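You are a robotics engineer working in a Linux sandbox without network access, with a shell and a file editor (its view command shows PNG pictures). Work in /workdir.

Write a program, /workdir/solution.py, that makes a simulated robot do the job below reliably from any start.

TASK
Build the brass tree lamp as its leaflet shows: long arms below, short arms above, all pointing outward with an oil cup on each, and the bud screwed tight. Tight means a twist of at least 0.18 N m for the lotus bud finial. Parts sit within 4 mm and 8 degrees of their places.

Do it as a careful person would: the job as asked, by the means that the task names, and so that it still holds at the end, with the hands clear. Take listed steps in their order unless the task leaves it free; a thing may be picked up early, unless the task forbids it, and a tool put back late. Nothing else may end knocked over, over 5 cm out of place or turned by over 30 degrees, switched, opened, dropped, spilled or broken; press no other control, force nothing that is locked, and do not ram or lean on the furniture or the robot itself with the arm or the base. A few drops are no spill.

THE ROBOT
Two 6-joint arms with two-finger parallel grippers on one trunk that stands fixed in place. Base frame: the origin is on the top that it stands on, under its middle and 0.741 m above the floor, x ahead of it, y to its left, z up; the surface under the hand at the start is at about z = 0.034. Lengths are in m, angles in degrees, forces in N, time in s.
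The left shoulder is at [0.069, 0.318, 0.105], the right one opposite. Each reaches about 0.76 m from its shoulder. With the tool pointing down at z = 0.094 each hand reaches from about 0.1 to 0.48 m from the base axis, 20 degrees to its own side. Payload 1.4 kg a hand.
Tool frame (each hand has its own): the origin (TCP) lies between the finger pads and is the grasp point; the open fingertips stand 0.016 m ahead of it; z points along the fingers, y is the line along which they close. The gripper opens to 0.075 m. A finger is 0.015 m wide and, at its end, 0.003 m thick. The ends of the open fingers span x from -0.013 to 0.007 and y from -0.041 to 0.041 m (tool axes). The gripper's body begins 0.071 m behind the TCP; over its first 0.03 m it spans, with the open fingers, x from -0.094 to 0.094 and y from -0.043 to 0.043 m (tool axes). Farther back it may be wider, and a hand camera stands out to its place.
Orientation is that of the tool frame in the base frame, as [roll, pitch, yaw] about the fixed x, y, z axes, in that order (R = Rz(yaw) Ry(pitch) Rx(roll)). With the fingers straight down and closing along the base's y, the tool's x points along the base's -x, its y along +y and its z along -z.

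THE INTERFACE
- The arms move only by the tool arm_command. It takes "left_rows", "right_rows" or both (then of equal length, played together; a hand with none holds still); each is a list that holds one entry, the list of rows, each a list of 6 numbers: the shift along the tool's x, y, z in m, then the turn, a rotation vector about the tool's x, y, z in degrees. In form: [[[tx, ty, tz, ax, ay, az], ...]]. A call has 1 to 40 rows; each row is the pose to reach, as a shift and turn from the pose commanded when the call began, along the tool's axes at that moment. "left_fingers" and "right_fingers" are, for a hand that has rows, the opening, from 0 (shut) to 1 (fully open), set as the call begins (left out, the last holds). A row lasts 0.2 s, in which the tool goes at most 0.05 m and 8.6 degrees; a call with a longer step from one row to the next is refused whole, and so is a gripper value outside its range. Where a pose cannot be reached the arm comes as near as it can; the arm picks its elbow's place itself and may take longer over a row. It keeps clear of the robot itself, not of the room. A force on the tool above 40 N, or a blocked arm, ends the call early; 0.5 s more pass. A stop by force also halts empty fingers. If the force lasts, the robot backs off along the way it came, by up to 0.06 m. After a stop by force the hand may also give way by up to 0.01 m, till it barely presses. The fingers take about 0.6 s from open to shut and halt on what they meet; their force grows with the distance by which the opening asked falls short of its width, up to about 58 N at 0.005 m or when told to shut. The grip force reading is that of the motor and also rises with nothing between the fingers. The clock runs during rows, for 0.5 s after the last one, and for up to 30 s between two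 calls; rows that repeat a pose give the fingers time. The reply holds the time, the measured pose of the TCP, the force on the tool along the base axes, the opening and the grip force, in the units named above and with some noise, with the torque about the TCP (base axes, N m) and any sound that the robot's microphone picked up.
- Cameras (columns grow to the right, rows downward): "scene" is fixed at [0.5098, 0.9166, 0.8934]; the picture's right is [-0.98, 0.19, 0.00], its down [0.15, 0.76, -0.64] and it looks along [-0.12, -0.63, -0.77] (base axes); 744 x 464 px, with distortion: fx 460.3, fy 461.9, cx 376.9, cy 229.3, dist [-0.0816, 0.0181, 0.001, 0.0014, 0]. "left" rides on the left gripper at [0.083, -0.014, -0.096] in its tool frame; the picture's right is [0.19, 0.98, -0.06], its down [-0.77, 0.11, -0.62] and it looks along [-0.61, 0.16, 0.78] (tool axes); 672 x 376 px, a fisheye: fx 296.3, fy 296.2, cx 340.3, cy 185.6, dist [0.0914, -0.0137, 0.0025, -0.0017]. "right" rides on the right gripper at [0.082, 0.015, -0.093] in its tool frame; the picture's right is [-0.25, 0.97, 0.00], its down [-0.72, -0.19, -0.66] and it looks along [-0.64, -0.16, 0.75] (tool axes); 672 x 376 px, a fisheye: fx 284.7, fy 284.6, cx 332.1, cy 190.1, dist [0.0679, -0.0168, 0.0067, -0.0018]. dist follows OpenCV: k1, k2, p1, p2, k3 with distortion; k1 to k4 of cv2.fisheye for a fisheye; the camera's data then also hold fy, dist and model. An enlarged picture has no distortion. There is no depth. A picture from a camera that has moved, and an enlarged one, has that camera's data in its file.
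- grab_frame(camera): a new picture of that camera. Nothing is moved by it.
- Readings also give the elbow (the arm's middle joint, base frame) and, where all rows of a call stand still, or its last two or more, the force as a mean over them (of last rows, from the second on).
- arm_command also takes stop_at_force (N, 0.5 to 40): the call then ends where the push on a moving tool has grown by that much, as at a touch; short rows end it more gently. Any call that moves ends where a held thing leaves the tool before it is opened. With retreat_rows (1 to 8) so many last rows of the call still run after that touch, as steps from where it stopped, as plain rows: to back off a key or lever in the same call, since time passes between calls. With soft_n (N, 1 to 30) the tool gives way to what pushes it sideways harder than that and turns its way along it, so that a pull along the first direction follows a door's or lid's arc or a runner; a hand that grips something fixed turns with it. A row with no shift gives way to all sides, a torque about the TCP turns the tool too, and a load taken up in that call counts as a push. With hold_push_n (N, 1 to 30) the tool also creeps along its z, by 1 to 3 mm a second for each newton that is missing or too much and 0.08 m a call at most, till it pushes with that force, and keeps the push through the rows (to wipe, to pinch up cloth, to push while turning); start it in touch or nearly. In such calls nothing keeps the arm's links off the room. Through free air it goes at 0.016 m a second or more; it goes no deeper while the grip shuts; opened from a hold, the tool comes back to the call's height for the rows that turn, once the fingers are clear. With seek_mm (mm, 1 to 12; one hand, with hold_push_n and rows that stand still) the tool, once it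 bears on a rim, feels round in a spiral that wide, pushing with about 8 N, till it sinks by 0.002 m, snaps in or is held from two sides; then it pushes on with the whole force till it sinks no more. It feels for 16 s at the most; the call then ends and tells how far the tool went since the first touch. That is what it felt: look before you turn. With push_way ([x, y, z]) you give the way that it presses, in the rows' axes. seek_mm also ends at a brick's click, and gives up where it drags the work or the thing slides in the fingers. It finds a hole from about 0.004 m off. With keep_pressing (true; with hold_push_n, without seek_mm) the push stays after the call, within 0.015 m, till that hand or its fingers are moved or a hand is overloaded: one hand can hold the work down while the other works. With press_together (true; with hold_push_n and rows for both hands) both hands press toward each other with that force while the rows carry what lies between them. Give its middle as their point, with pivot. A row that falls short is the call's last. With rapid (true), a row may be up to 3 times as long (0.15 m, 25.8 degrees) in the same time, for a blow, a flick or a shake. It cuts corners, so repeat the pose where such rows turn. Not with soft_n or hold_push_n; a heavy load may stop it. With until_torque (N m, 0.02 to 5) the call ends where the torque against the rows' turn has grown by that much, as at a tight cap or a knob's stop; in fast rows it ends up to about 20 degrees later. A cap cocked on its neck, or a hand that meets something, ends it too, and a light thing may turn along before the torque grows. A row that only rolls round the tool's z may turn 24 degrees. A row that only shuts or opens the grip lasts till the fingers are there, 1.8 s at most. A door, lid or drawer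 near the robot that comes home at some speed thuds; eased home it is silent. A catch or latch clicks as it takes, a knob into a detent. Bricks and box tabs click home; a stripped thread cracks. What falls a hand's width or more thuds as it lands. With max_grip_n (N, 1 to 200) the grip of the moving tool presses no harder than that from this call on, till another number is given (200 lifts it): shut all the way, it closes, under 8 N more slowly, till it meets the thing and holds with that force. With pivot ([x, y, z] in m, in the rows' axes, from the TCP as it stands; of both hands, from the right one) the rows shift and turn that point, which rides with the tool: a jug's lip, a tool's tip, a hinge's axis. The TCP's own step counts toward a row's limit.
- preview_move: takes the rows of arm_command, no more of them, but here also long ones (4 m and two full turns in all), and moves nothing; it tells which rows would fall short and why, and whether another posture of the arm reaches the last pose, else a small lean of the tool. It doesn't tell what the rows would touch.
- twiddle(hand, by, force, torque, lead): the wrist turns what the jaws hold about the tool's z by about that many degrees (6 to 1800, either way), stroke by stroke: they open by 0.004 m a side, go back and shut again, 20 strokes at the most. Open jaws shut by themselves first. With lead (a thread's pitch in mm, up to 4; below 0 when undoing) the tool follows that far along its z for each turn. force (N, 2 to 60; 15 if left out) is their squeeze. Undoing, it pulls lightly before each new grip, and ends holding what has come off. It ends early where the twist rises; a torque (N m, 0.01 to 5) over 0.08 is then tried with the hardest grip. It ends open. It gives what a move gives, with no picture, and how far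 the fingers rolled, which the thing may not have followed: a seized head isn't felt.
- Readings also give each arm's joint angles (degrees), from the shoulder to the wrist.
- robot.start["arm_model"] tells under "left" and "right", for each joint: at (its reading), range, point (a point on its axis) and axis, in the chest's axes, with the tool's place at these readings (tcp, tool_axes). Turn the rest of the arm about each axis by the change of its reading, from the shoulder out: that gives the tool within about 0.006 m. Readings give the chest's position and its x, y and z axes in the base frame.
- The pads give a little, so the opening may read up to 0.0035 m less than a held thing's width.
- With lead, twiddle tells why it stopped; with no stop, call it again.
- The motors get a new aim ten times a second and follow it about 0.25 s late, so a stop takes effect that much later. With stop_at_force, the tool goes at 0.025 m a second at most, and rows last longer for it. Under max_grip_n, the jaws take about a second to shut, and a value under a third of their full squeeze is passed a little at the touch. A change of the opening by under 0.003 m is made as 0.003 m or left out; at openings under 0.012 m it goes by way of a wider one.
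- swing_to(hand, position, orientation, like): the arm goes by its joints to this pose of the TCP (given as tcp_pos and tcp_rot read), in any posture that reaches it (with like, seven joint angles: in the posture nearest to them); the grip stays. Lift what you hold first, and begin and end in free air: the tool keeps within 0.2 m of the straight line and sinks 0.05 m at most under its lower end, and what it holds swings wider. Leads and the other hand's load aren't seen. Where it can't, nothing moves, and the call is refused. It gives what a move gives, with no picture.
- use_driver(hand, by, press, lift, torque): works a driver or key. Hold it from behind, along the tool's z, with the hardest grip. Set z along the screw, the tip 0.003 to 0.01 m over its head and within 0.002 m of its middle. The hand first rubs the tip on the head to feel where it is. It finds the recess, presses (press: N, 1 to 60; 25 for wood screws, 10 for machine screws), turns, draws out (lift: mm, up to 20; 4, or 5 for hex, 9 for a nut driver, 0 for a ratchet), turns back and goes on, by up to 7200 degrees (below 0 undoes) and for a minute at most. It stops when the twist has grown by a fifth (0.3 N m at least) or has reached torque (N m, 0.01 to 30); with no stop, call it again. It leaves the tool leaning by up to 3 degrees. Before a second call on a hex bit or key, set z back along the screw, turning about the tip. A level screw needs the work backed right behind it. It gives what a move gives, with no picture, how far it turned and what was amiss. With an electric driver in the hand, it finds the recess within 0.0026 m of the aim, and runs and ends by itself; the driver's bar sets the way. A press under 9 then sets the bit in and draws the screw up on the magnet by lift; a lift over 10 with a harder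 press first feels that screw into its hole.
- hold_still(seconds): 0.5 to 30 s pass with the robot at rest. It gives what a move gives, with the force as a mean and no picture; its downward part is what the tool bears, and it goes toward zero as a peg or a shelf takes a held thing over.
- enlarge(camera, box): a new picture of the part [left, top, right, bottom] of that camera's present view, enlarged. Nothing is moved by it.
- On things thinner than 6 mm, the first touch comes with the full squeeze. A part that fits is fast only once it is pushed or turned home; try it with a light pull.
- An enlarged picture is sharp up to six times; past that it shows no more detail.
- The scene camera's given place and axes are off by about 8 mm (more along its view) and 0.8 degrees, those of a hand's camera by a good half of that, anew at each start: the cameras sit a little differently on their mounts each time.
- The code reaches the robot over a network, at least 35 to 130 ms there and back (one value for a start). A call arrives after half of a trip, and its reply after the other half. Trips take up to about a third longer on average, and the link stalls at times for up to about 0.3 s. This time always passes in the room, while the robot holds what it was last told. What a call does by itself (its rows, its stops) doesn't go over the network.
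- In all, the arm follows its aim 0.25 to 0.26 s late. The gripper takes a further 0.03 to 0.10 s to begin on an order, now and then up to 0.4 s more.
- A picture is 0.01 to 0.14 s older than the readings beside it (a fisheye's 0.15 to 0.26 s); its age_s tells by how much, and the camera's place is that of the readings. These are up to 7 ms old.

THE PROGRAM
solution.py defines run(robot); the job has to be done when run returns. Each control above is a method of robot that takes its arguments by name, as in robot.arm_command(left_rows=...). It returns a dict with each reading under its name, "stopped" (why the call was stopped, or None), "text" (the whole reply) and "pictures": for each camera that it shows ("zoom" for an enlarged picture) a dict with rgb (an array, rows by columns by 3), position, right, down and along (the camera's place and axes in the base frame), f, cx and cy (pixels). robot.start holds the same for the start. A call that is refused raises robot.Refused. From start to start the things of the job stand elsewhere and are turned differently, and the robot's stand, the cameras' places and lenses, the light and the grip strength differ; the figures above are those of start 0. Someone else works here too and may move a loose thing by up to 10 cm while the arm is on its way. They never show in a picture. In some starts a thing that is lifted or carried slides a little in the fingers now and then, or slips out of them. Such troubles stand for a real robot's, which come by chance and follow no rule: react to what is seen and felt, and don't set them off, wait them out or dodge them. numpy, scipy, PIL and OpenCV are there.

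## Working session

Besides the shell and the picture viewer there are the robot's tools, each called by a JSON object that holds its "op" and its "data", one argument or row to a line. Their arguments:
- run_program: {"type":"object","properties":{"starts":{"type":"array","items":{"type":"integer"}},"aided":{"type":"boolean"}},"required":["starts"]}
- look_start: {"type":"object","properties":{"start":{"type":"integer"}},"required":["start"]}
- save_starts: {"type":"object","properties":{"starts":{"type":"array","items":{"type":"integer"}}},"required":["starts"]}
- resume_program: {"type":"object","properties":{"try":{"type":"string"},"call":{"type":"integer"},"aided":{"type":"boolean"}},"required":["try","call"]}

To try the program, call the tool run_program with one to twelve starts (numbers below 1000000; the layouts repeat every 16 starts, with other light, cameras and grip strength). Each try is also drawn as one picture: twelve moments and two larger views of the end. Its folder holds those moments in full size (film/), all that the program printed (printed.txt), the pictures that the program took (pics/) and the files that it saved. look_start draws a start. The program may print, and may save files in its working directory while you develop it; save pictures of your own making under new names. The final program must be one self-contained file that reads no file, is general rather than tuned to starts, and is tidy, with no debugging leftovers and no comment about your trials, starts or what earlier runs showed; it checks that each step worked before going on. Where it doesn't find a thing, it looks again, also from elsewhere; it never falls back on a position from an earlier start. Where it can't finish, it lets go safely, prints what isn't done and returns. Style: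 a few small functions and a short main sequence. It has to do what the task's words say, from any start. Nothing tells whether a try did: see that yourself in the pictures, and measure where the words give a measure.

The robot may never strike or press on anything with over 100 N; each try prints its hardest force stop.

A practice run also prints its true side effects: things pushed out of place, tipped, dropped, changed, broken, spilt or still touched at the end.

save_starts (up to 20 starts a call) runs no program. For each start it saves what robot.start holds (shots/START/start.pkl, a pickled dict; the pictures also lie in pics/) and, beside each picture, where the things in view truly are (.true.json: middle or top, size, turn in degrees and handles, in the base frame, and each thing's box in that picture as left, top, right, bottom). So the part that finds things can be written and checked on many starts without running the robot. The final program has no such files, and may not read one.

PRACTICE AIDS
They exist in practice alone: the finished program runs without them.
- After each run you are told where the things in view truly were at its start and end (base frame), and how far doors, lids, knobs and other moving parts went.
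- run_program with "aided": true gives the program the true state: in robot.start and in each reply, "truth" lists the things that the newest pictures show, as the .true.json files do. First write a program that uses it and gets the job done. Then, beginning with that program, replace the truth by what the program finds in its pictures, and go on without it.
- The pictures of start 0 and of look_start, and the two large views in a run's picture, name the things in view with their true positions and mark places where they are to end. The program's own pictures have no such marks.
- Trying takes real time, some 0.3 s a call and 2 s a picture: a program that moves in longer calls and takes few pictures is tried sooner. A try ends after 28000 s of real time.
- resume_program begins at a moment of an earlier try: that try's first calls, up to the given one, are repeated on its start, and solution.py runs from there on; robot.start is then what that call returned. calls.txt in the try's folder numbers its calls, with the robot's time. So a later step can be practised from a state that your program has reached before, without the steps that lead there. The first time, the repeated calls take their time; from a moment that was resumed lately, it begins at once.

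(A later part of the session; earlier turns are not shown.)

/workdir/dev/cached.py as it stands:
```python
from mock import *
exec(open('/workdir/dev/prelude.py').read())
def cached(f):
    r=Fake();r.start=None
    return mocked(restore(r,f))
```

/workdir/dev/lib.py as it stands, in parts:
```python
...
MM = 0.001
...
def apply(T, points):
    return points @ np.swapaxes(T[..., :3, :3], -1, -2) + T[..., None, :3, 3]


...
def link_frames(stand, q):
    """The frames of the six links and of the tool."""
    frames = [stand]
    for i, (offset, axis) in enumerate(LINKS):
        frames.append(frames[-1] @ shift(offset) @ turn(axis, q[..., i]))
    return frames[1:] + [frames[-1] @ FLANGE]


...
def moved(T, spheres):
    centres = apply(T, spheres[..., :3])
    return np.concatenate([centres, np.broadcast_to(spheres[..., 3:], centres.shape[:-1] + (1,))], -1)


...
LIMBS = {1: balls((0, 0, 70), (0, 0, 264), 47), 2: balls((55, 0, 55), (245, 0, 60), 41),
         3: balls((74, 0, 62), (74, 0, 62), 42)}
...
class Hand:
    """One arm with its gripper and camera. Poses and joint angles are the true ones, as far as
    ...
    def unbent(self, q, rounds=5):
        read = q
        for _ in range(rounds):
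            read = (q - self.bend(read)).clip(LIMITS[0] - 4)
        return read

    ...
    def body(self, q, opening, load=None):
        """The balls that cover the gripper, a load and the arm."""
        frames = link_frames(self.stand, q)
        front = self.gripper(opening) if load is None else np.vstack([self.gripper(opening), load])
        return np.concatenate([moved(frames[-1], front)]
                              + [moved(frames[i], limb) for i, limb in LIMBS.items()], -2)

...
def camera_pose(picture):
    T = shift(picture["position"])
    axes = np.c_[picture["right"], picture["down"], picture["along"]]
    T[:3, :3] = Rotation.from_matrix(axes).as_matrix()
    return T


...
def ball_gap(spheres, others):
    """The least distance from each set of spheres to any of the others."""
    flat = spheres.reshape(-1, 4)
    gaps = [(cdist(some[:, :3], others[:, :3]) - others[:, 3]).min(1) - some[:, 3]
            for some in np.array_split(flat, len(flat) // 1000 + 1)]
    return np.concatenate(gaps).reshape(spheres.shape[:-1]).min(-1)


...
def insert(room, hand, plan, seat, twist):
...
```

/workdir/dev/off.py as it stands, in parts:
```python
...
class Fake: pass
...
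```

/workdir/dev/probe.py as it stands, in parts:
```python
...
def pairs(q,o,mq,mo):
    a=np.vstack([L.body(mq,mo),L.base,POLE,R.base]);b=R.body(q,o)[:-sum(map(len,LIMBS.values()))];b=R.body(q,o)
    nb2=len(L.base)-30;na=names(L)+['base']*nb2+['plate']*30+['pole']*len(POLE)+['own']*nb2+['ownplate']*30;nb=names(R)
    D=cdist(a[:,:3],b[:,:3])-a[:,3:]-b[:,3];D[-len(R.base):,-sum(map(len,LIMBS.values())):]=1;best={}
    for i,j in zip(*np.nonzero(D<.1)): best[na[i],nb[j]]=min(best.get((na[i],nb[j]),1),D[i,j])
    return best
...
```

View /workdir/view/m.png

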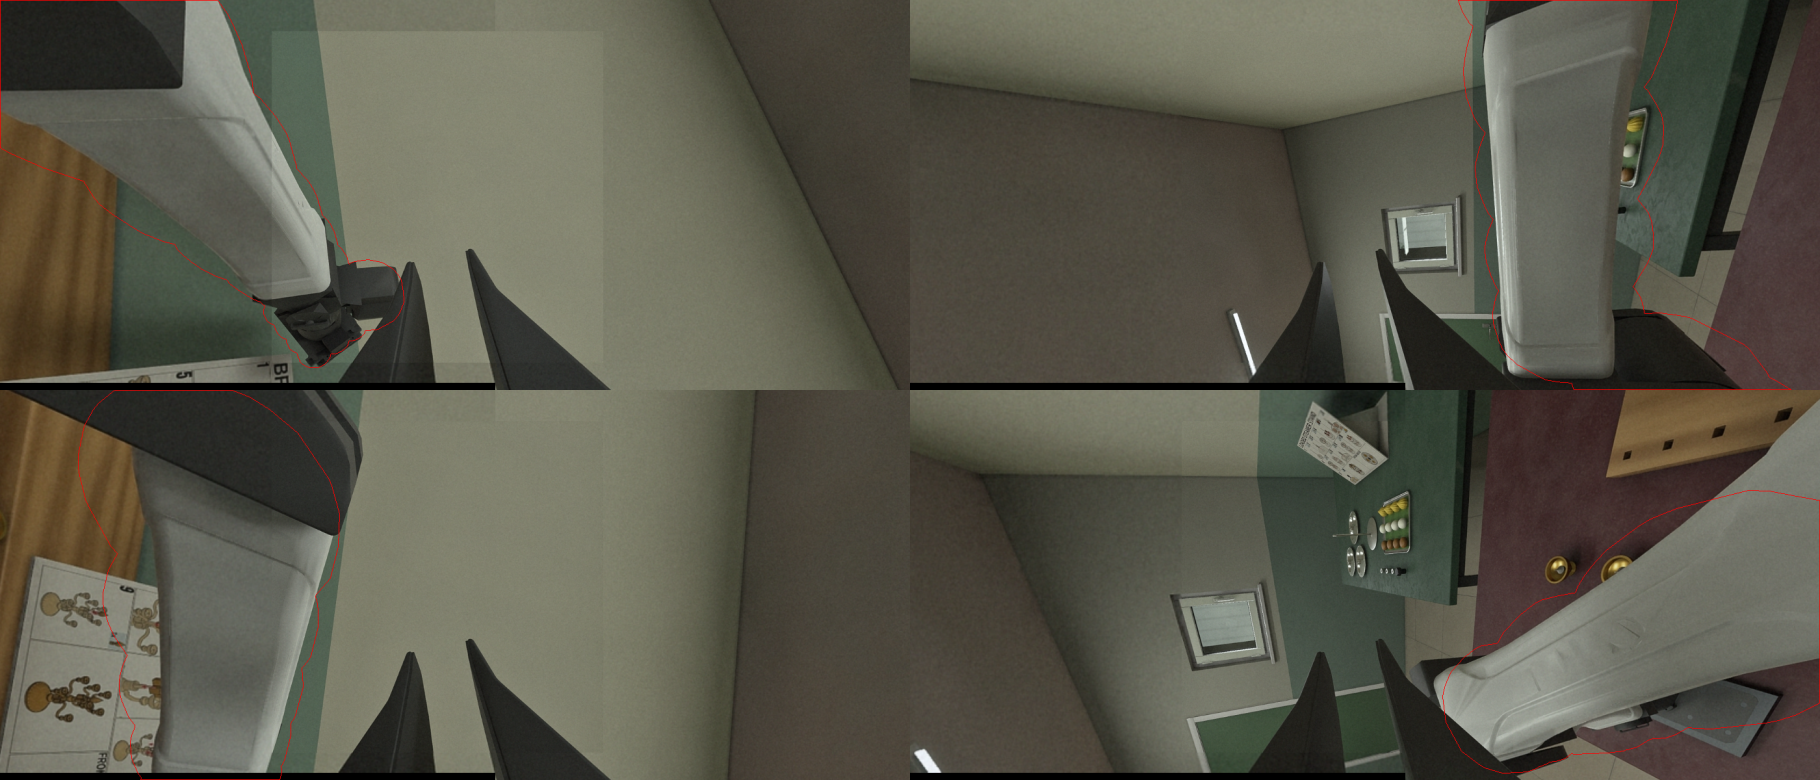

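```bash
cd /workdir/dev && export OMP_NUM_THREADS=1 && cat > /tmp/c.py <<'E'
import sys;sys.path.insert(0,'/workdir/dev')
from probe import *
from scipy.optimize import least_squares
nl=sum(map(len,LIMBS.values()));C=[]
for qs,k,why,o,mq,mo in data:
    j=min(k,len(qs)-1);b=pairs(qs[j],o,mq,mo)
    if b and (key:=min(b,key=b.get))[0] in('l1','l2') and key[1] in('finger','palm','cam'):
        q=qs[j] if not why else (qs[j]+qs[j-1])/2
        C.append((bool(why),moved(inv(link_frames(L.stand,mq)[2]),R.body(q,o)[:-nl]),key,b[key]))
for f,ql,qr in [(16,[-36.7, 51.4, -48.2, 56.9, 15.0, -27.2],[66.1, 1.1, 7.9, 46.2, 0.8, -96.4]),(16,[-36.7, 51.4, -48.2, 56.9, 15.0, -27.2],[68.5, -1.5, 3.9, 46.6, -1.6, -75.9]),(16,[-14.9, 15.8, 27.4, -24.2, -38.9, -60.5],[48.3, 24.9, -32.6, 31.1, 35.6, -76.9])]:
    l,r=cached(f).hands;ql=l.unbent(np.array(ql));qr=r.unbent(np.array(qr));print({k:round(v*1e3) for k,v in pairs(qr,.02,ql,.02).items() if v<.05})
def model(p):
    t=np.linspace(0,1,9)[:,None];A=np.array([0,p[0],0,p[1]]);B=np.array([p[2],p[0],p[3],p[1]]);E=np.array([245,p[4],60,p[5]])
    a=np.vstack([A+t*(E-A),B+t*(E-B),(A+B)/2]);return np.vstack([a,a*[1,-1,1,1]])*MM
def res(p):
    m=model(p);g=np.array([ball_gap(c[1],m) for c in C])*1e3;return np.where([c[0] for c in C],g,g.clip(None,0))
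r=least_squares(res,[20,45,55,55,10,40],loss='soft_l1',f_scale=3);print(r.x.round(),np.sort(res(r.x)).round().astype(int))
s=pickle.load(open('/workdir/shots/12/start.pkl','rb'));P=s['pictures']['scene'];Tc=camera_pose(P);F=Fake();F.start=s;h=Hand(F,'left')
e=link_frames(h.stand,h.q)[2];u=apply(inv(Tc)@e,np.array([[.1,0,0]]))[0];u=(u[:2]/u[2]*P['f']+[P['cx'],P['cy']]).astype(int)
cv2.imwrite('/workdir/view/m.png',cv2.resize(P['rgb'][max(u[1]-130,0):u[1]+150,max(u[0]-170,0):u[0]+150],None,fx=2,fy=2,interpolation=cv2.INTER_CUBIC)[...,::-1])
E
python3 /tmp/c.py
```

```text
{('l1', 'finger'): 47, ('l1', 'palm'): 46, ('l2', 'finger'): 48, ('l2', 'palm'): 33, ('l2', 'cam'): 33, ('l2', 'l3'): 29}
{('l1', 'finger'): 37, ('l1', 'palm'): 48, ('l2', 'finger'): 36, ('l2', 'palm'): 34}
{('l3', 'finger'): 0}
[ 70.   3.  42. -17.  -9.  46.] [-23 -21 -16 -14 -13 -13 -12  -9  -8  -7  -7  -7  -6  -5  -3  -3  -3  -2  -2  -2   0   0   0   0   0   0   1   1   2   3   4   4   4   5   6   6   7   8  11  12  13  13  15  21  21  24]
```

View /workdir/view/m.png

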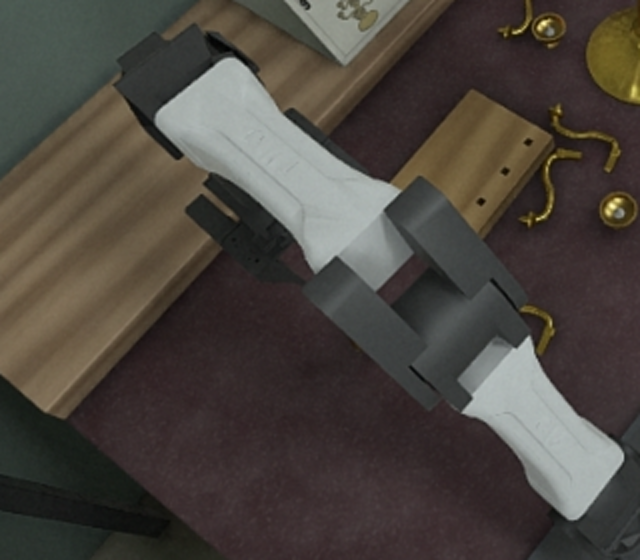

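```bash
cd /workdir && wc -l src/* && cat src/10_geometry.py src/20_arm.py
```

```text
   88 src/10_geometry.py
  276 src/20_arm.py
  154 src/30_view.py
  107 src/40_calibrate.py
  144 src/50_shapes.py
  141 src/55_fit.py
  136 src/58_find.py
  139 src/60_room.py
   83 src/70_survey.py
   62 src/75_sight.py
  168 src/80_plan.py
  168 src/85_handle.py
  111 src/87_clear.py
   74 src/88_screw.py
  141 src/90_main.py
 1992 total
"""Builds the brass tree lamp. Lengths are in metres and angles in degrees, unless noted."""
from collections import Counter, namedtuple
from contextlib import suppress
from copy import copy
from functools import cache, cached_property
from itertools import combinations, product
from operator import itemgetter

import cv2
import numpy as np
from numpy.linalg import inv, norm
from scipy import ndimage, sparse
from scipy.interpolate import CubicSpline
from scipy.linalg import block_diag
from scipy.sparse.csgraph import dijkstra
from scipy.spatial import ConvexHull, cKDTree
from scipy.spatial.distance import cdist
from scipy.spatial.transform import Rotation

X, Y, Z = np.eye(3)
MM = 0.001
RNG = np.random.default_rng(0)
first = itemgetter(0)


class Setback(Exception):
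    """A step did not work out; it may be tried again from a fresh look."""


# ---------------------------------------------------------------- poses (4 x 4, any batch shape)

def screw(v):
    """The pose made of the shift v[:3] and the rotation vector v[3:]."""
    v = np.asarray(v, float)
    T = shift(v[..., :3])
    R = Rotation.from_rotvec(v[..., 3:].reshape(-1, 3), degrees=True).as_matrix()
    T[..., :3, :3] = R.reshape(v.shape[:-1] + (3, 3))
    return T


def unscrew(T):
    v = Rotation.from_matrix(T[..., :3, :3].reshape(-1, 3, 3)).as_rotvec(degrees=True)
    return np.concatenate([T[..., :3, 3], v.reshape(T.shape[:-2] + (3,))], -1)


def shift(p):
    T = np.tile(np.eye(4), np.shape(p)[:-1] + (1, 1))
    T[..., :3, 3] = p
    return T


def turn(axis, angle):
    a = np.radians(angle)[..., None, None]
    K = np.zeros((4, 4))
    K[:3, :3] = np.cross(np.eye(3), axis)
    return np.eye(4) + np.sin(a) * K + (1 - np.cos(a)) * (K @ K)


def any_way(points):
    """Poses at the points, turned at random."""
    return screw(np.c_[points, Rotation.random(len(points), RNG).as_rotvec(degrees=True)])


def apply(T, points):
    return points @ np.swapaxes(T[..., :3, :3], -1, -2) + T[..., None, :3, 3]


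def unit(v):
    return v / (norm(v, axis=-1, keepdims=True) + 1e-12)


def through(poses, length, angle):
    """Poses on the straight way from each pose to the next, at most that length and angle apart."""
    steps = []
    for A, B in zip(poses, poses[1:]):
        move = unscrew(inv(A) @ B)
        count = int(max(norm(move[:3]) / length, norm(move[3:]) / angle)) + 1
        steps += [*A @ screw(np.outer(np.arange(1, count + 1) / count, move))]
    return np.array(steps)


def grid(*axes):
    return np.stack(np.meshgrid(*axes, indexing="ij"), -1)


def thin(points, step):
    """One of the points for each cube of that size."""
    return points[np.unique(np.round(points / step) @ [1, 1e4, 1e8], return_index=True)[1]]
# ---------------------------------------------------------------- the arms

LINKS = [((0, 0, 0.105), Z), ((0.02, 0, 0), Y), ((0, 0, 0.264), Y),
         ((0.245, 0, 0.06), Y), ((0.074, 0, 0), Z), ((0, 0, 0), X)]
FLANGE = shift([0.1663, 0, -0.044]) @ turn(Y, 90)
LIMITS = np.array([[-145, -88, -71, -88, -88, -118], [145, 118, 85, 88, 88, 118]])
MASSES = [(1, 1.47, (0, 0, 0.132)), (2, 0.98, (0.12, 0, 0.054)), (3, 0.47, (0.06, 0, 0.055)),
          (4, 0.4, (0.035, 0, 0)), (6, 0.7, (-0.04, 0, -0.1))]
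WIDEST, FINGERTIP = 0.075, 0.016
FRICTION = np.array([0.2, 0.55, -0.7, 0.55, 0.55, 0.55])

# How an arm may differ from its readings: a rigid move, joint zeros, flex per N m, camera bracket.
ERROR_MEAN = np.r_[np.zeros(12), 0, 0.05, 0.055, 0.33, 0.57, 0, np.zeros(6)]
ERROR_SPREAD = np.r_[[15 * MM] * 3, 1.5, 1.5, 0.7, 0.7, 1, 1, 3, 3, 3, 1e-3, 0.02, 0.02, 0.05, 0.1, 1e-3,
                     4 * MM, 4 * MM, 8 * MM, [0.45] * 3]


def link_frames(stand, q):
    """The frames of the six links and of the tool."""
    frames = [stand]
    for i, (offset, axis) in enumerate(LINKS):
        frames.append(frames[-1] @ shift(offset) @ turn(axis, q[..., i]))
    return frames[1:] + [frames[-1] @ FLANGE]


def joint_angles(stand, T):
    """Inverse kinematics. A pose beyond reach gives an elbow angle outside LIMITS."""
    T = inv(stand) @ T @ inv(FLANGE)
    heading = np.degrees(np.arctan2(T[..., 1, 3], T[..., 0, 3]))
    T = turn(Z, -heading) @ T
    pitch = np.arctan2(-T[..., 2, 0], T[..., 0, 0])
    out = T[..., 0, 3] - 0.02 - 0.074 * np.cos(pitch)
    up = T[..., 2, 3] - 0.105 + 0.074 * np.sin(pitch)
    upper, fore = 0.264, np.hypot(0.245, 0.06)
    bend = np.arccos(np.clip((out**2 + up**2 - upper**2 - fore**2) / (2 * upper * fore), -1, 1))
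    shoulder = np.arctan2(out, up) - np.arctan2(fore * np.sin(bend), upper + fore * np.cos(bend))
    elbow = bend - np.arctan2(0.245, 0.06)
    W = turn(Y, -np.degrees(pitch)) @ T
    rest = [shoulder, elbow, pitch - shoulder - elbow,
            np.arctan2(W[..., 1, 0], W[..., 0, 0]), np.arctan2(W[..., 2, 1], W[..., 2, 2])]
    return np.stack([heading, *np.degrees(rest)], -1)


def gravity_torques(frames):
    torques = np.zeros(frames[0].shape[:-2] + (6,))
    for link, mass, centre in MASSES:
        for i, (_, axis) in enumerate(LINKS[:link + 1]):
            lever = (frames[link] @ [*centre, 1] - frames[i][..., 3])[..., :3]
            moment = np.cross(lever, -9.81 * mass * Z)
            torques[..., i] += (moment * (frames[i][..., :3, :3] @ axis)).sum(-1)
    return torques


def balls(start, end, radius, spacing=1.2):
    """A row of balls (x, y, z, radius), given in mm."""
    count = int(np.ceil(norm(np.subtract(end, start)) / (spacing * radius))) + 1
    return np.c_[np.linspace(start, end, count), np.full(count, radius)] * MM


def moved(T, spheres):
    centres = apply(T, spheres[..., :3])
    return np.concatenate([centres, np.broadcast_to(spheres[..., 3:], centres.shape[:-1] + (1,))], -1)


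def finger_balls():
    rows, z = [], 14.3
    while z > -72:
        radius = np.interp(z, [-66, -12, 14.3], [14, 3.6, 1.7])
        heel = np.interp(z, [-66, -43, 16], [-94, -55, -5])
        rows.append(balls((5.5 - radius, radius, z), (heel + radius, radius, z), radius, 1.6))
        z -= 1.7 * radius
    return np.vstack(rows)


FINGER = finger_balls()
PALM = np.vstack([balls((-78, y, -88), (-8, y, -88), 20) for y in (-28, 0, 28)]
                 + [balls((-44, 0, -120), (-44, 0, -175), 36)])
LIMBS = {1: balls((0, 0, 70), (0, 0, 264), 47), 2: balls((55, 0, 55), (245, 0, 60), 41),
         3: balls((74, 0, 62), (74, 0, 62), 42)}
POLE = np.vstack([balls((0, 0, 10), (0, 0, 60), 66), balls((0, 0, 50), (-200, 0, 600), 58)])


class Hand:
    """One arm with its gripper and camera. Poses and joint angles are the true ones, as far as
    the errors of its readings are known."""

    def __init__(self, robot, name):
        self.robot, self.name, self.reply = robot, name, robot.start
        self.stand = shift([0.06, 0.3 if name == "left" else -0.3, 0])
        self.lens = robot.start["pictures"][name]
        self.bracket = inv(self.reading) @ camera_pose(self.lens)
        self.set_errors(ERROR_MEAN)
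        self.forget_aim()
        self.opening = self.read("opening")
        self.mate = self.load = self.grip = None
        back = (self.bracket @ [0, 0, -0.014, 1])[:3] / MM
        self.palm = np.vstack([PALM, balls(back, back, 21), balls(back, (-15, 0, -135), 11)])
        self.base = moved(self.stand, np.vstack(
            [balls((0, 0, 30), (0, 0, 105), 66)]
            + [balls((x, -95, -6), (x, 95, -6), 18) for x in (-26, 0, 26)]))

    def set_errors(self, errors):
        self.errors = errors
        self.mount = self.bracket @ screw(errors[18:])

    def read(self, name):
        return np.array(self.reply[f"{self.name}_{name}"])

    @property
    def reading(self):
        T = shift(self.read("tcp_pos"))
        T[:3, :3] = Rotation.from_euler("xyz", self.read("tcp_rot"), degrees=True).as_matrix()
        return T

    @property
    def pose(self):
        return self.true_pose(self.reading)

    @property
    def q(self):
        return self.joints(self.pose)

    def tool(self, q):
        return link_frames(self.stand, np.asarray(q, float))[-1]

    def joints(self, T):
        return joint_angles(self.stand, T)

    def bend(self, q):
        """How far the joints truly are from these readings. The rigid part fades at full stretch."""
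        frames = link_frames(np.eye(4), q)
        axes = np.stack([T[..., :3, :3] @ axis for T, (_, axis) in zip(frames, LINKS)], -1)
        origins = np.stack([T[..., :3, 3] for T in frames[:6]], -1)
        moves = np.concatenate([np.radians(np.cross(origins, axes, axis=-2)), axes], -2)
        rigid = inv(moves + 1e-9 * np.eye(6)) @ self.errors[:6]
        rigid /= np.abs(rigid / 8.6).max(-1, keepdims=True).clip(1)
        return rigid + self.errors[6:12] + self.errors[12:18] * gravity_torques(frames)

    def unbent(self, q, rounds=5):
        read = q
        for _ in range(rounds):
            read = (q - self.bend(read)).clip(LIMITS[0] - 4)
        return read

    def true_pose(self, reading):
        q = self.joints(reading)
        return self.tool(q + self.bend(q))

    def slack(self, q):
        """Degrees left to the nearest joint limit, or to the wrist standing over the shoulder."""
        a, b, c = np.moveaxis(np.radians(np.cumsum(q[..., 1:4], -1)), -1, 0)
        wrist = 0.02 + 0.264 * np.sin(a) + 0.245 * np.cos(b) + 0.06 * np.sin(b) + 0.074 * np.cos(c)
        left = np.minimum(np.minimum(q - LIMITS[0], LIMITS[1] - q).min(-1), (wrist - 0.05) * 200)
        read = self.unbent(q[left > 0], 1)
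        left[left > 0] = np.minimum(left[left > 0], np.minimum(read - LIMITS[0], LIMITS[1] - read).min(-1))
        return left

    def gripper(self, opening):
        """The balls that cover fingers, palm and camera, in the tool frame."""
        finger = FINGER + [0, opening / 2, 0, 0]
        return np.vstack([finger, finger * [1, -1, 1, 1], self.palm])

    def carried(self):
        """The balls that cover what it holds, in the tool frame."""
        return self.load and moved(inv(self.grip), self.load.shape.balls)

    def body(self, q, opening, load=None):
        """The balls that cover the gripper, a load and the arm."""
        frames = link_frames(self.stand, q)
        front = self.gripper(opening) if load is None else np.vstack([self.gripper(opening), load])
        return np.concatenate([moved(frames[-1], front)]
                              + [moved(frames[i], limb) for i, limb in LIMBS.items()], -2)

    def bulk(self, q=None):
        """What the other arm has to keep out of: only fingers and load may be approached closely."""
        body = self.body(self.q if q is None else q, self.opening, self.carried())
        body[..., 3] += 0.02 * (body[..., 3] > 0.015)
        return body.reshape(-1, 4)

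    def play(self, poses, **options):
        """Run through the poses, one a row."""
        aims = self.tool(self.unbent(self.joints(np.array(poses))) + self.trim)
        aims, self.goal = through([self.aim, *aims], 0.049, 8.5), poses[-1]
        for i in range(0, len(aims), 20):
            self.command(aims[i:i + 20], **options)

    def command(self, aims, **options):
        rows = unscrew(inv(self.aim) @ aims)
        self.reply = self.robot.arm_command(**{f"{self.name}_rows": [rows.tolist()]}, **options)
        self.mate.reply, self.aim = self.reply, aims[-1]
        if stopped := self.reply["stopped"] or "out of reach" in self.reply["text"]:
            self.forget_aim()
        if thing := self.load:
            thing.pose = self.pose @ inv(self.grip)
            if self.read("opening") < 0.4 * self.opening or "left the tool" in self.reply["text"]:
                self.load, thing.lost = None, True
                raise Setback(f"the {thing.kind} slipped from the fingers")
        if stopped and "torque grew" not in self.reply["text"]:
            raise Setback(f"the {self.name} arm was stopped: {self.reply['stopped'] or 'out of reach'}")

    def forget_aim(self):
        self.goal, self.aim, self.trim, self.aim_known = self.pose, self.reading, np.zeros(6), False

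    def anchor(self):
        """Rows count from the last aim, which a stop leaves unknown: set it anew, in free air."""
        if not self.aim_known:
            self.forget_aim()
            with suppress(self.robot.Refused):
                self.reply = self.robot.swing_to(
                    hand=self.name, position=self.read("tcp_pos").tolist(),
                    orientation=self.read("tcp_rot").tolist(), like=self.read("joint angles").tolist())
                self.aim_known = True

    def sweep(self, goal):
        """Turn all joints evenly to the goal, in rows as long as they may be, and ease in."""
        q = np.linspace(self.joints(self.goal), goal, 200)
        steps = unscrew(inv(self.tool(q[:-1])) @ self.tool(q[1:]))
        effort = np.maximum(norm(steps[:, :3], axis=1) / 0.046, norm(steps[:, 3:], axis=1) / 8)
        total = np.r_[0, np.cumsum(np.maximum(effort, np.abs(q[1] - q[0]).max() / 14))]
        marks = np.linspace(0, total[-1], int(total[-1]) + 2)[1:]
        marks = np.r_[marks[:-1], total[-1] - marks[0] * np.array([0.3, 0, 0])]
        self.play(self.tool(np.stack([np.interp(marks, total, a) for a in q.T], -1)))

    def follow(self, route):
        self.anchor()
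        self.trim = np.zeros(6)
        for goal in route:
            self.sweep(goal)

    def glide(self, *goals, tremble=True):
        """Go straight from goal to goal, and shake off the joints' friction with a fading tremble."""
        poses = through([self.goal, *goals], 0.01, 5)
        swings = np.linspace(1, 0, 8) * (-1)**np.arange(8) if tremble else [0]
        self.play([*poses, *self.tool(self.joints(poses[-1]) + np.outer(swings, FRICTION))])

    def settle(self, goal):
        """Glide to a goal in free air, and make up for the sag under the load."""
        for gain in (0.9, 0.6, 0.4, 0.3):
            self.glide(goal)
            if not 0.8 * MM < norm((self.pose - goal)[:3, 3]) < 0.015:
                break
            self.trim = self.trim + gain * (self.joints(goal) - self.q)

    def relax(self):
        """Stop pushing."""
        self.trim = np.zeros(6)
        self.play([self.pose])

    def set_fingers(self, opening, **options):
        self.command(np.array([self.aim]), **{f"{self.name}_fingers": min(opening / WIDEST, 1)},
                     **options)
        self.opening = float(self.read("opening"))

    def enlarge(self, box):
        return self.robot.enlarge(camera=self.name, box=[int(v) for v in box])["pictures"]["zoom"]

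    def look(self, points):
        """A picture enlarged round the points."""
        height, width = self.lens["rgb"].shape[:2]
        rays = unit(apply(inv(self.pose @ self.mount), points))
        angle = np.arccos(rays[:, 2:])
        pixels = (unit(rays[:, :2]) * angle * (1 + self.lens["dist"][0] * angle**2)
                  * self.lens["f"] + [self.lens["cx"], self.lens["cy"]])
        half = np.clip(np.ptp(pixels, axis=0).max() / 2 + 18, 45, 150)
        centre = np.clip((pixels.min(0) + pixels.max(0)) / 2, half, [width - half, height - half])
        return View(self, self.enlarge([*centre - half, *centre + half]))

    def look_round(self):
        """All that the camera sees beyond the fingers, pieced together from enlarged pictures."""
        wide = dict(rgb=np.zeros((600, 1400, 3), np.uint8), f=480, cx=700, cy=460)
        for left in (50, 382, 216):
            tile = self.enlarge([left, 0, left + 240, 240])
            k = wide["f"] / tile["f"]
            M = np.array([[k, 0, wide["cx"] - k * tile["cx"]], [0, k, wide["cy"] - k * tile["cy"]]])
            cv2.warpAffine(tile["rgb"], M, (1400, 600), wide["rgb"], borderMode=cv2.BORDER_TRANSPARENT)
        return View(self, {**tile, **wide})
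```

```bash
cd /workdir && cat src/60_room.py
```

```text
# ---------------------------------------------------------------- the room, and ways through it

SHELF_TOP, LEAFLET_FOOT, LEAFLET_LEAN, WALL = 0.038, 0.025, np.radians(30), 0.225
OVER_ALL, OVER_PARTS = 0.21, 0.07
PARKED = np.array([0, -42, 0, 62, 0, 0])


class Room:
    """What is known of the table, the shelf with the leaflet behind it, the things and the hands."""

    def __init__(self, robot):
        self.robot = robot
        self.hands = left, right = Hand(robot, "left"), Hand(robot, "right")
        left.mate, right.mate = right, left
        self.height, self.cruise, self.size = 0.0, OVER_ALL, 1.0
        self.ahead, self.edge = X, np.inf
        self.things, self.places, self.shapes = [], [], {}
        self.twist, self.failures = 0.0, 0

    @property
    def lamp(self):
        return [thing for thing in self.things if thing.seat or thing.kind == "foot"]

    @property
    def held(self):
        return [hand.load for hand in self.hands if hand.load]

    @property
    def loose(self):
        return [t for t in self.things if t.kind in PARTS and not t.seat and t not in self.held]

    def shelf_gap(self, points):
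        """Distance to the shelf, to the leaflet's plane and to the wall."""
        past, up = points @ self.ahead - self.edge, points[..., 2] - self.height - SHELF_TOP
        leaflet = up * np.sin(LEAFLET_LEAN) - (past - LEAFLET_FOOT) * np.cos(LEAFLET_LEAN)
        return np.minimum(np.maximum(-past, np.minimum(up, leaflet)), WALL - past)


def nearest_hand(room, point):
    return min(room.hands, key=lambda hand: norm(hand.stand[:3, 3] - point))


def ball_gap(spheres, others):
    """The least distance from each set of spheres to any of the others."""
    flat = spheres.reshape(-1, 4)
    gaps = [(cdist(some[:, :3], others[:, :3]) - others[:, 3]).min(1) - some[:, 3]
            for some in np.array_split(flat, len(flat) // 1000 + 1)]
    return np.concatenate(gaps).reshape(spheres.shape[:-1]).min(-1)


class Space:
    """The room as one arm meets it: above a floor and without some things; the other arm counts
    where it is, unless this one is alone, and in the postures `mate_at`."""

    def __init__(self, room, hand, floor=0, without=(), alone=False, mate_at=()):
        self.room, self.hand, self.floor = room, hand, room.height + floor
        postures = mate_at if alone else [hand.mate.q, *mate_at]
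        self.robot = np.vstack([hand.mate.base, POLE, *map(hand.mate.bulk, postures)])
        cloud = np.vstack([-Z] + [t.cloud for t in room.things if t not in (*without, *room.held)])
        self.things = cKDTree(cloud, 32, balanced_tree=False)

    def clearance(self, spheres):
        """The least distance from each set of spheres to things, shelf and robot, up to 30 mm."""
        centres, radii = spheres[..., :3], spheres[..., 3]
        gaps = self.room.shelf_gap(centres)
        for some, bound in ((radii < 0.015, 0.045), (radii >= 0.015, 0.08)):
            far = self.things.query(centres[some], distance_upper_bound=bound)[0]
            gaps[some] = np.minimum(gaps[some], far)
        return np.minimum((gaps - radii).min(-1), ball_gap(spheres, self.robot)).clip(None, 0.03)

    def gaps(self, q, opening=None, load=None):
        """The same for the arm at each set of joint angles, then to floor, itself and its limits."""
        hand = self.hand
        if opening is None:
            opening, load = hand.opening, hand.carried()
        gaps, slack = np.full((*q.shape[:-1], 5), -1.0), hand.slack(q)
        if (able := slack > -8).any():
            body = hand.body(q[able], opening, load)
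            front = body[:, :-sum(map(len, LIMBS.values()))]
            beside = moved(inv(link_frames(hand.stand, q[able])[1]), front)
            gaps[able] = np.c_[self.clearance(body), (front[..., 2] - front[..., 3]).min(1) - self.floor,
                               ball_gap(front, hand.base), ball_gap(beside, LIMBS[1]) - 0.01, 0.015 + slack[able] * MM]
        return gaps

    def gap(self, q, opening=None):
        return self.gaps(q, opening).min(-1)

    def route(self, goal):
        """Joint angles to pass on the way to the goal: the shortest free way in a random net."""
        ends = np.array([self.hand.q, goal])
        tight = self.gaps(ends) - MM

        def free(q):
            needed = (tight + 0.7 * MM * cdist(q, ends)[..., None]).min(1).clip(None, 0.015)
            return (self.gaps(q) > needed).all(1)

        def line(a, b):
            return np.linspace(a, b, int(np.abs(a - b).max() / 1.5) + 3)[1:-1]

        if free(line(*ends)).all():
            return [goal]
        raised = [ends * [1, k, k, k, k, 1] + (1 - k) * PARKED for k in (0.7, 0.35, 0)]
        nodes = np.vstack([ends, *raised])
        nodes = np.vstack([*raised] + [RNG.normal(q, s, (25, 6)) for q in nodes for s in (8, 25)])
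        nodes = np.vstack([ends, nodes[free(nodes)]])
        lengths, checked = cdist(*[nodes * [1, 1, 1, 0.7, 0.5, 0.3]] * 2) + 20, set()
        for _ in range(1500):
            before, path = dijkstra(lengths, indices=1, return_predecessors=True)[1], [0]
            while before[path[-1]] >= 0:
                path.append(before[path[-1]])
            if len(path) == 1:
                break
            for i, j in set(zip(path, path[1:])) - checked:
                q = line(nodes[i], nodes[j])
                if not (free(q[::7]).all() and free(q).all()):
                    lengths[i, j] = lengths[j, i] = 0
                    break
                checked.add((i, j))
            else:
                return nodes[path[1:]]
        raise Setback(f"the {self.hand.name} arm finds no free way")


def travel(room, hand, goal):
    """Move an arm freely to the joint angles; the other one makes way if it has to."""
    if np.abs(goal - hand.q).max() < 1.5:
        return
    try:
        route = Space(room, hand, room.cruise).route(goal)
    except Setback:
        hand.mate.follow(Space(room, hand.mate, room.cruise).route(PARKED))
        route = Space(room, hand, room.cruise).route(goal)
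    hand.follow(route)


def arrange(room, hand, goal, mate_goal):
    """Move both arms. The first comes back if it had to make way for its mate."""
    for arm, q in ((hand, goal), (hand.mate, mate_goal), (hand, goal)):
        travel(room, arm, q)
```

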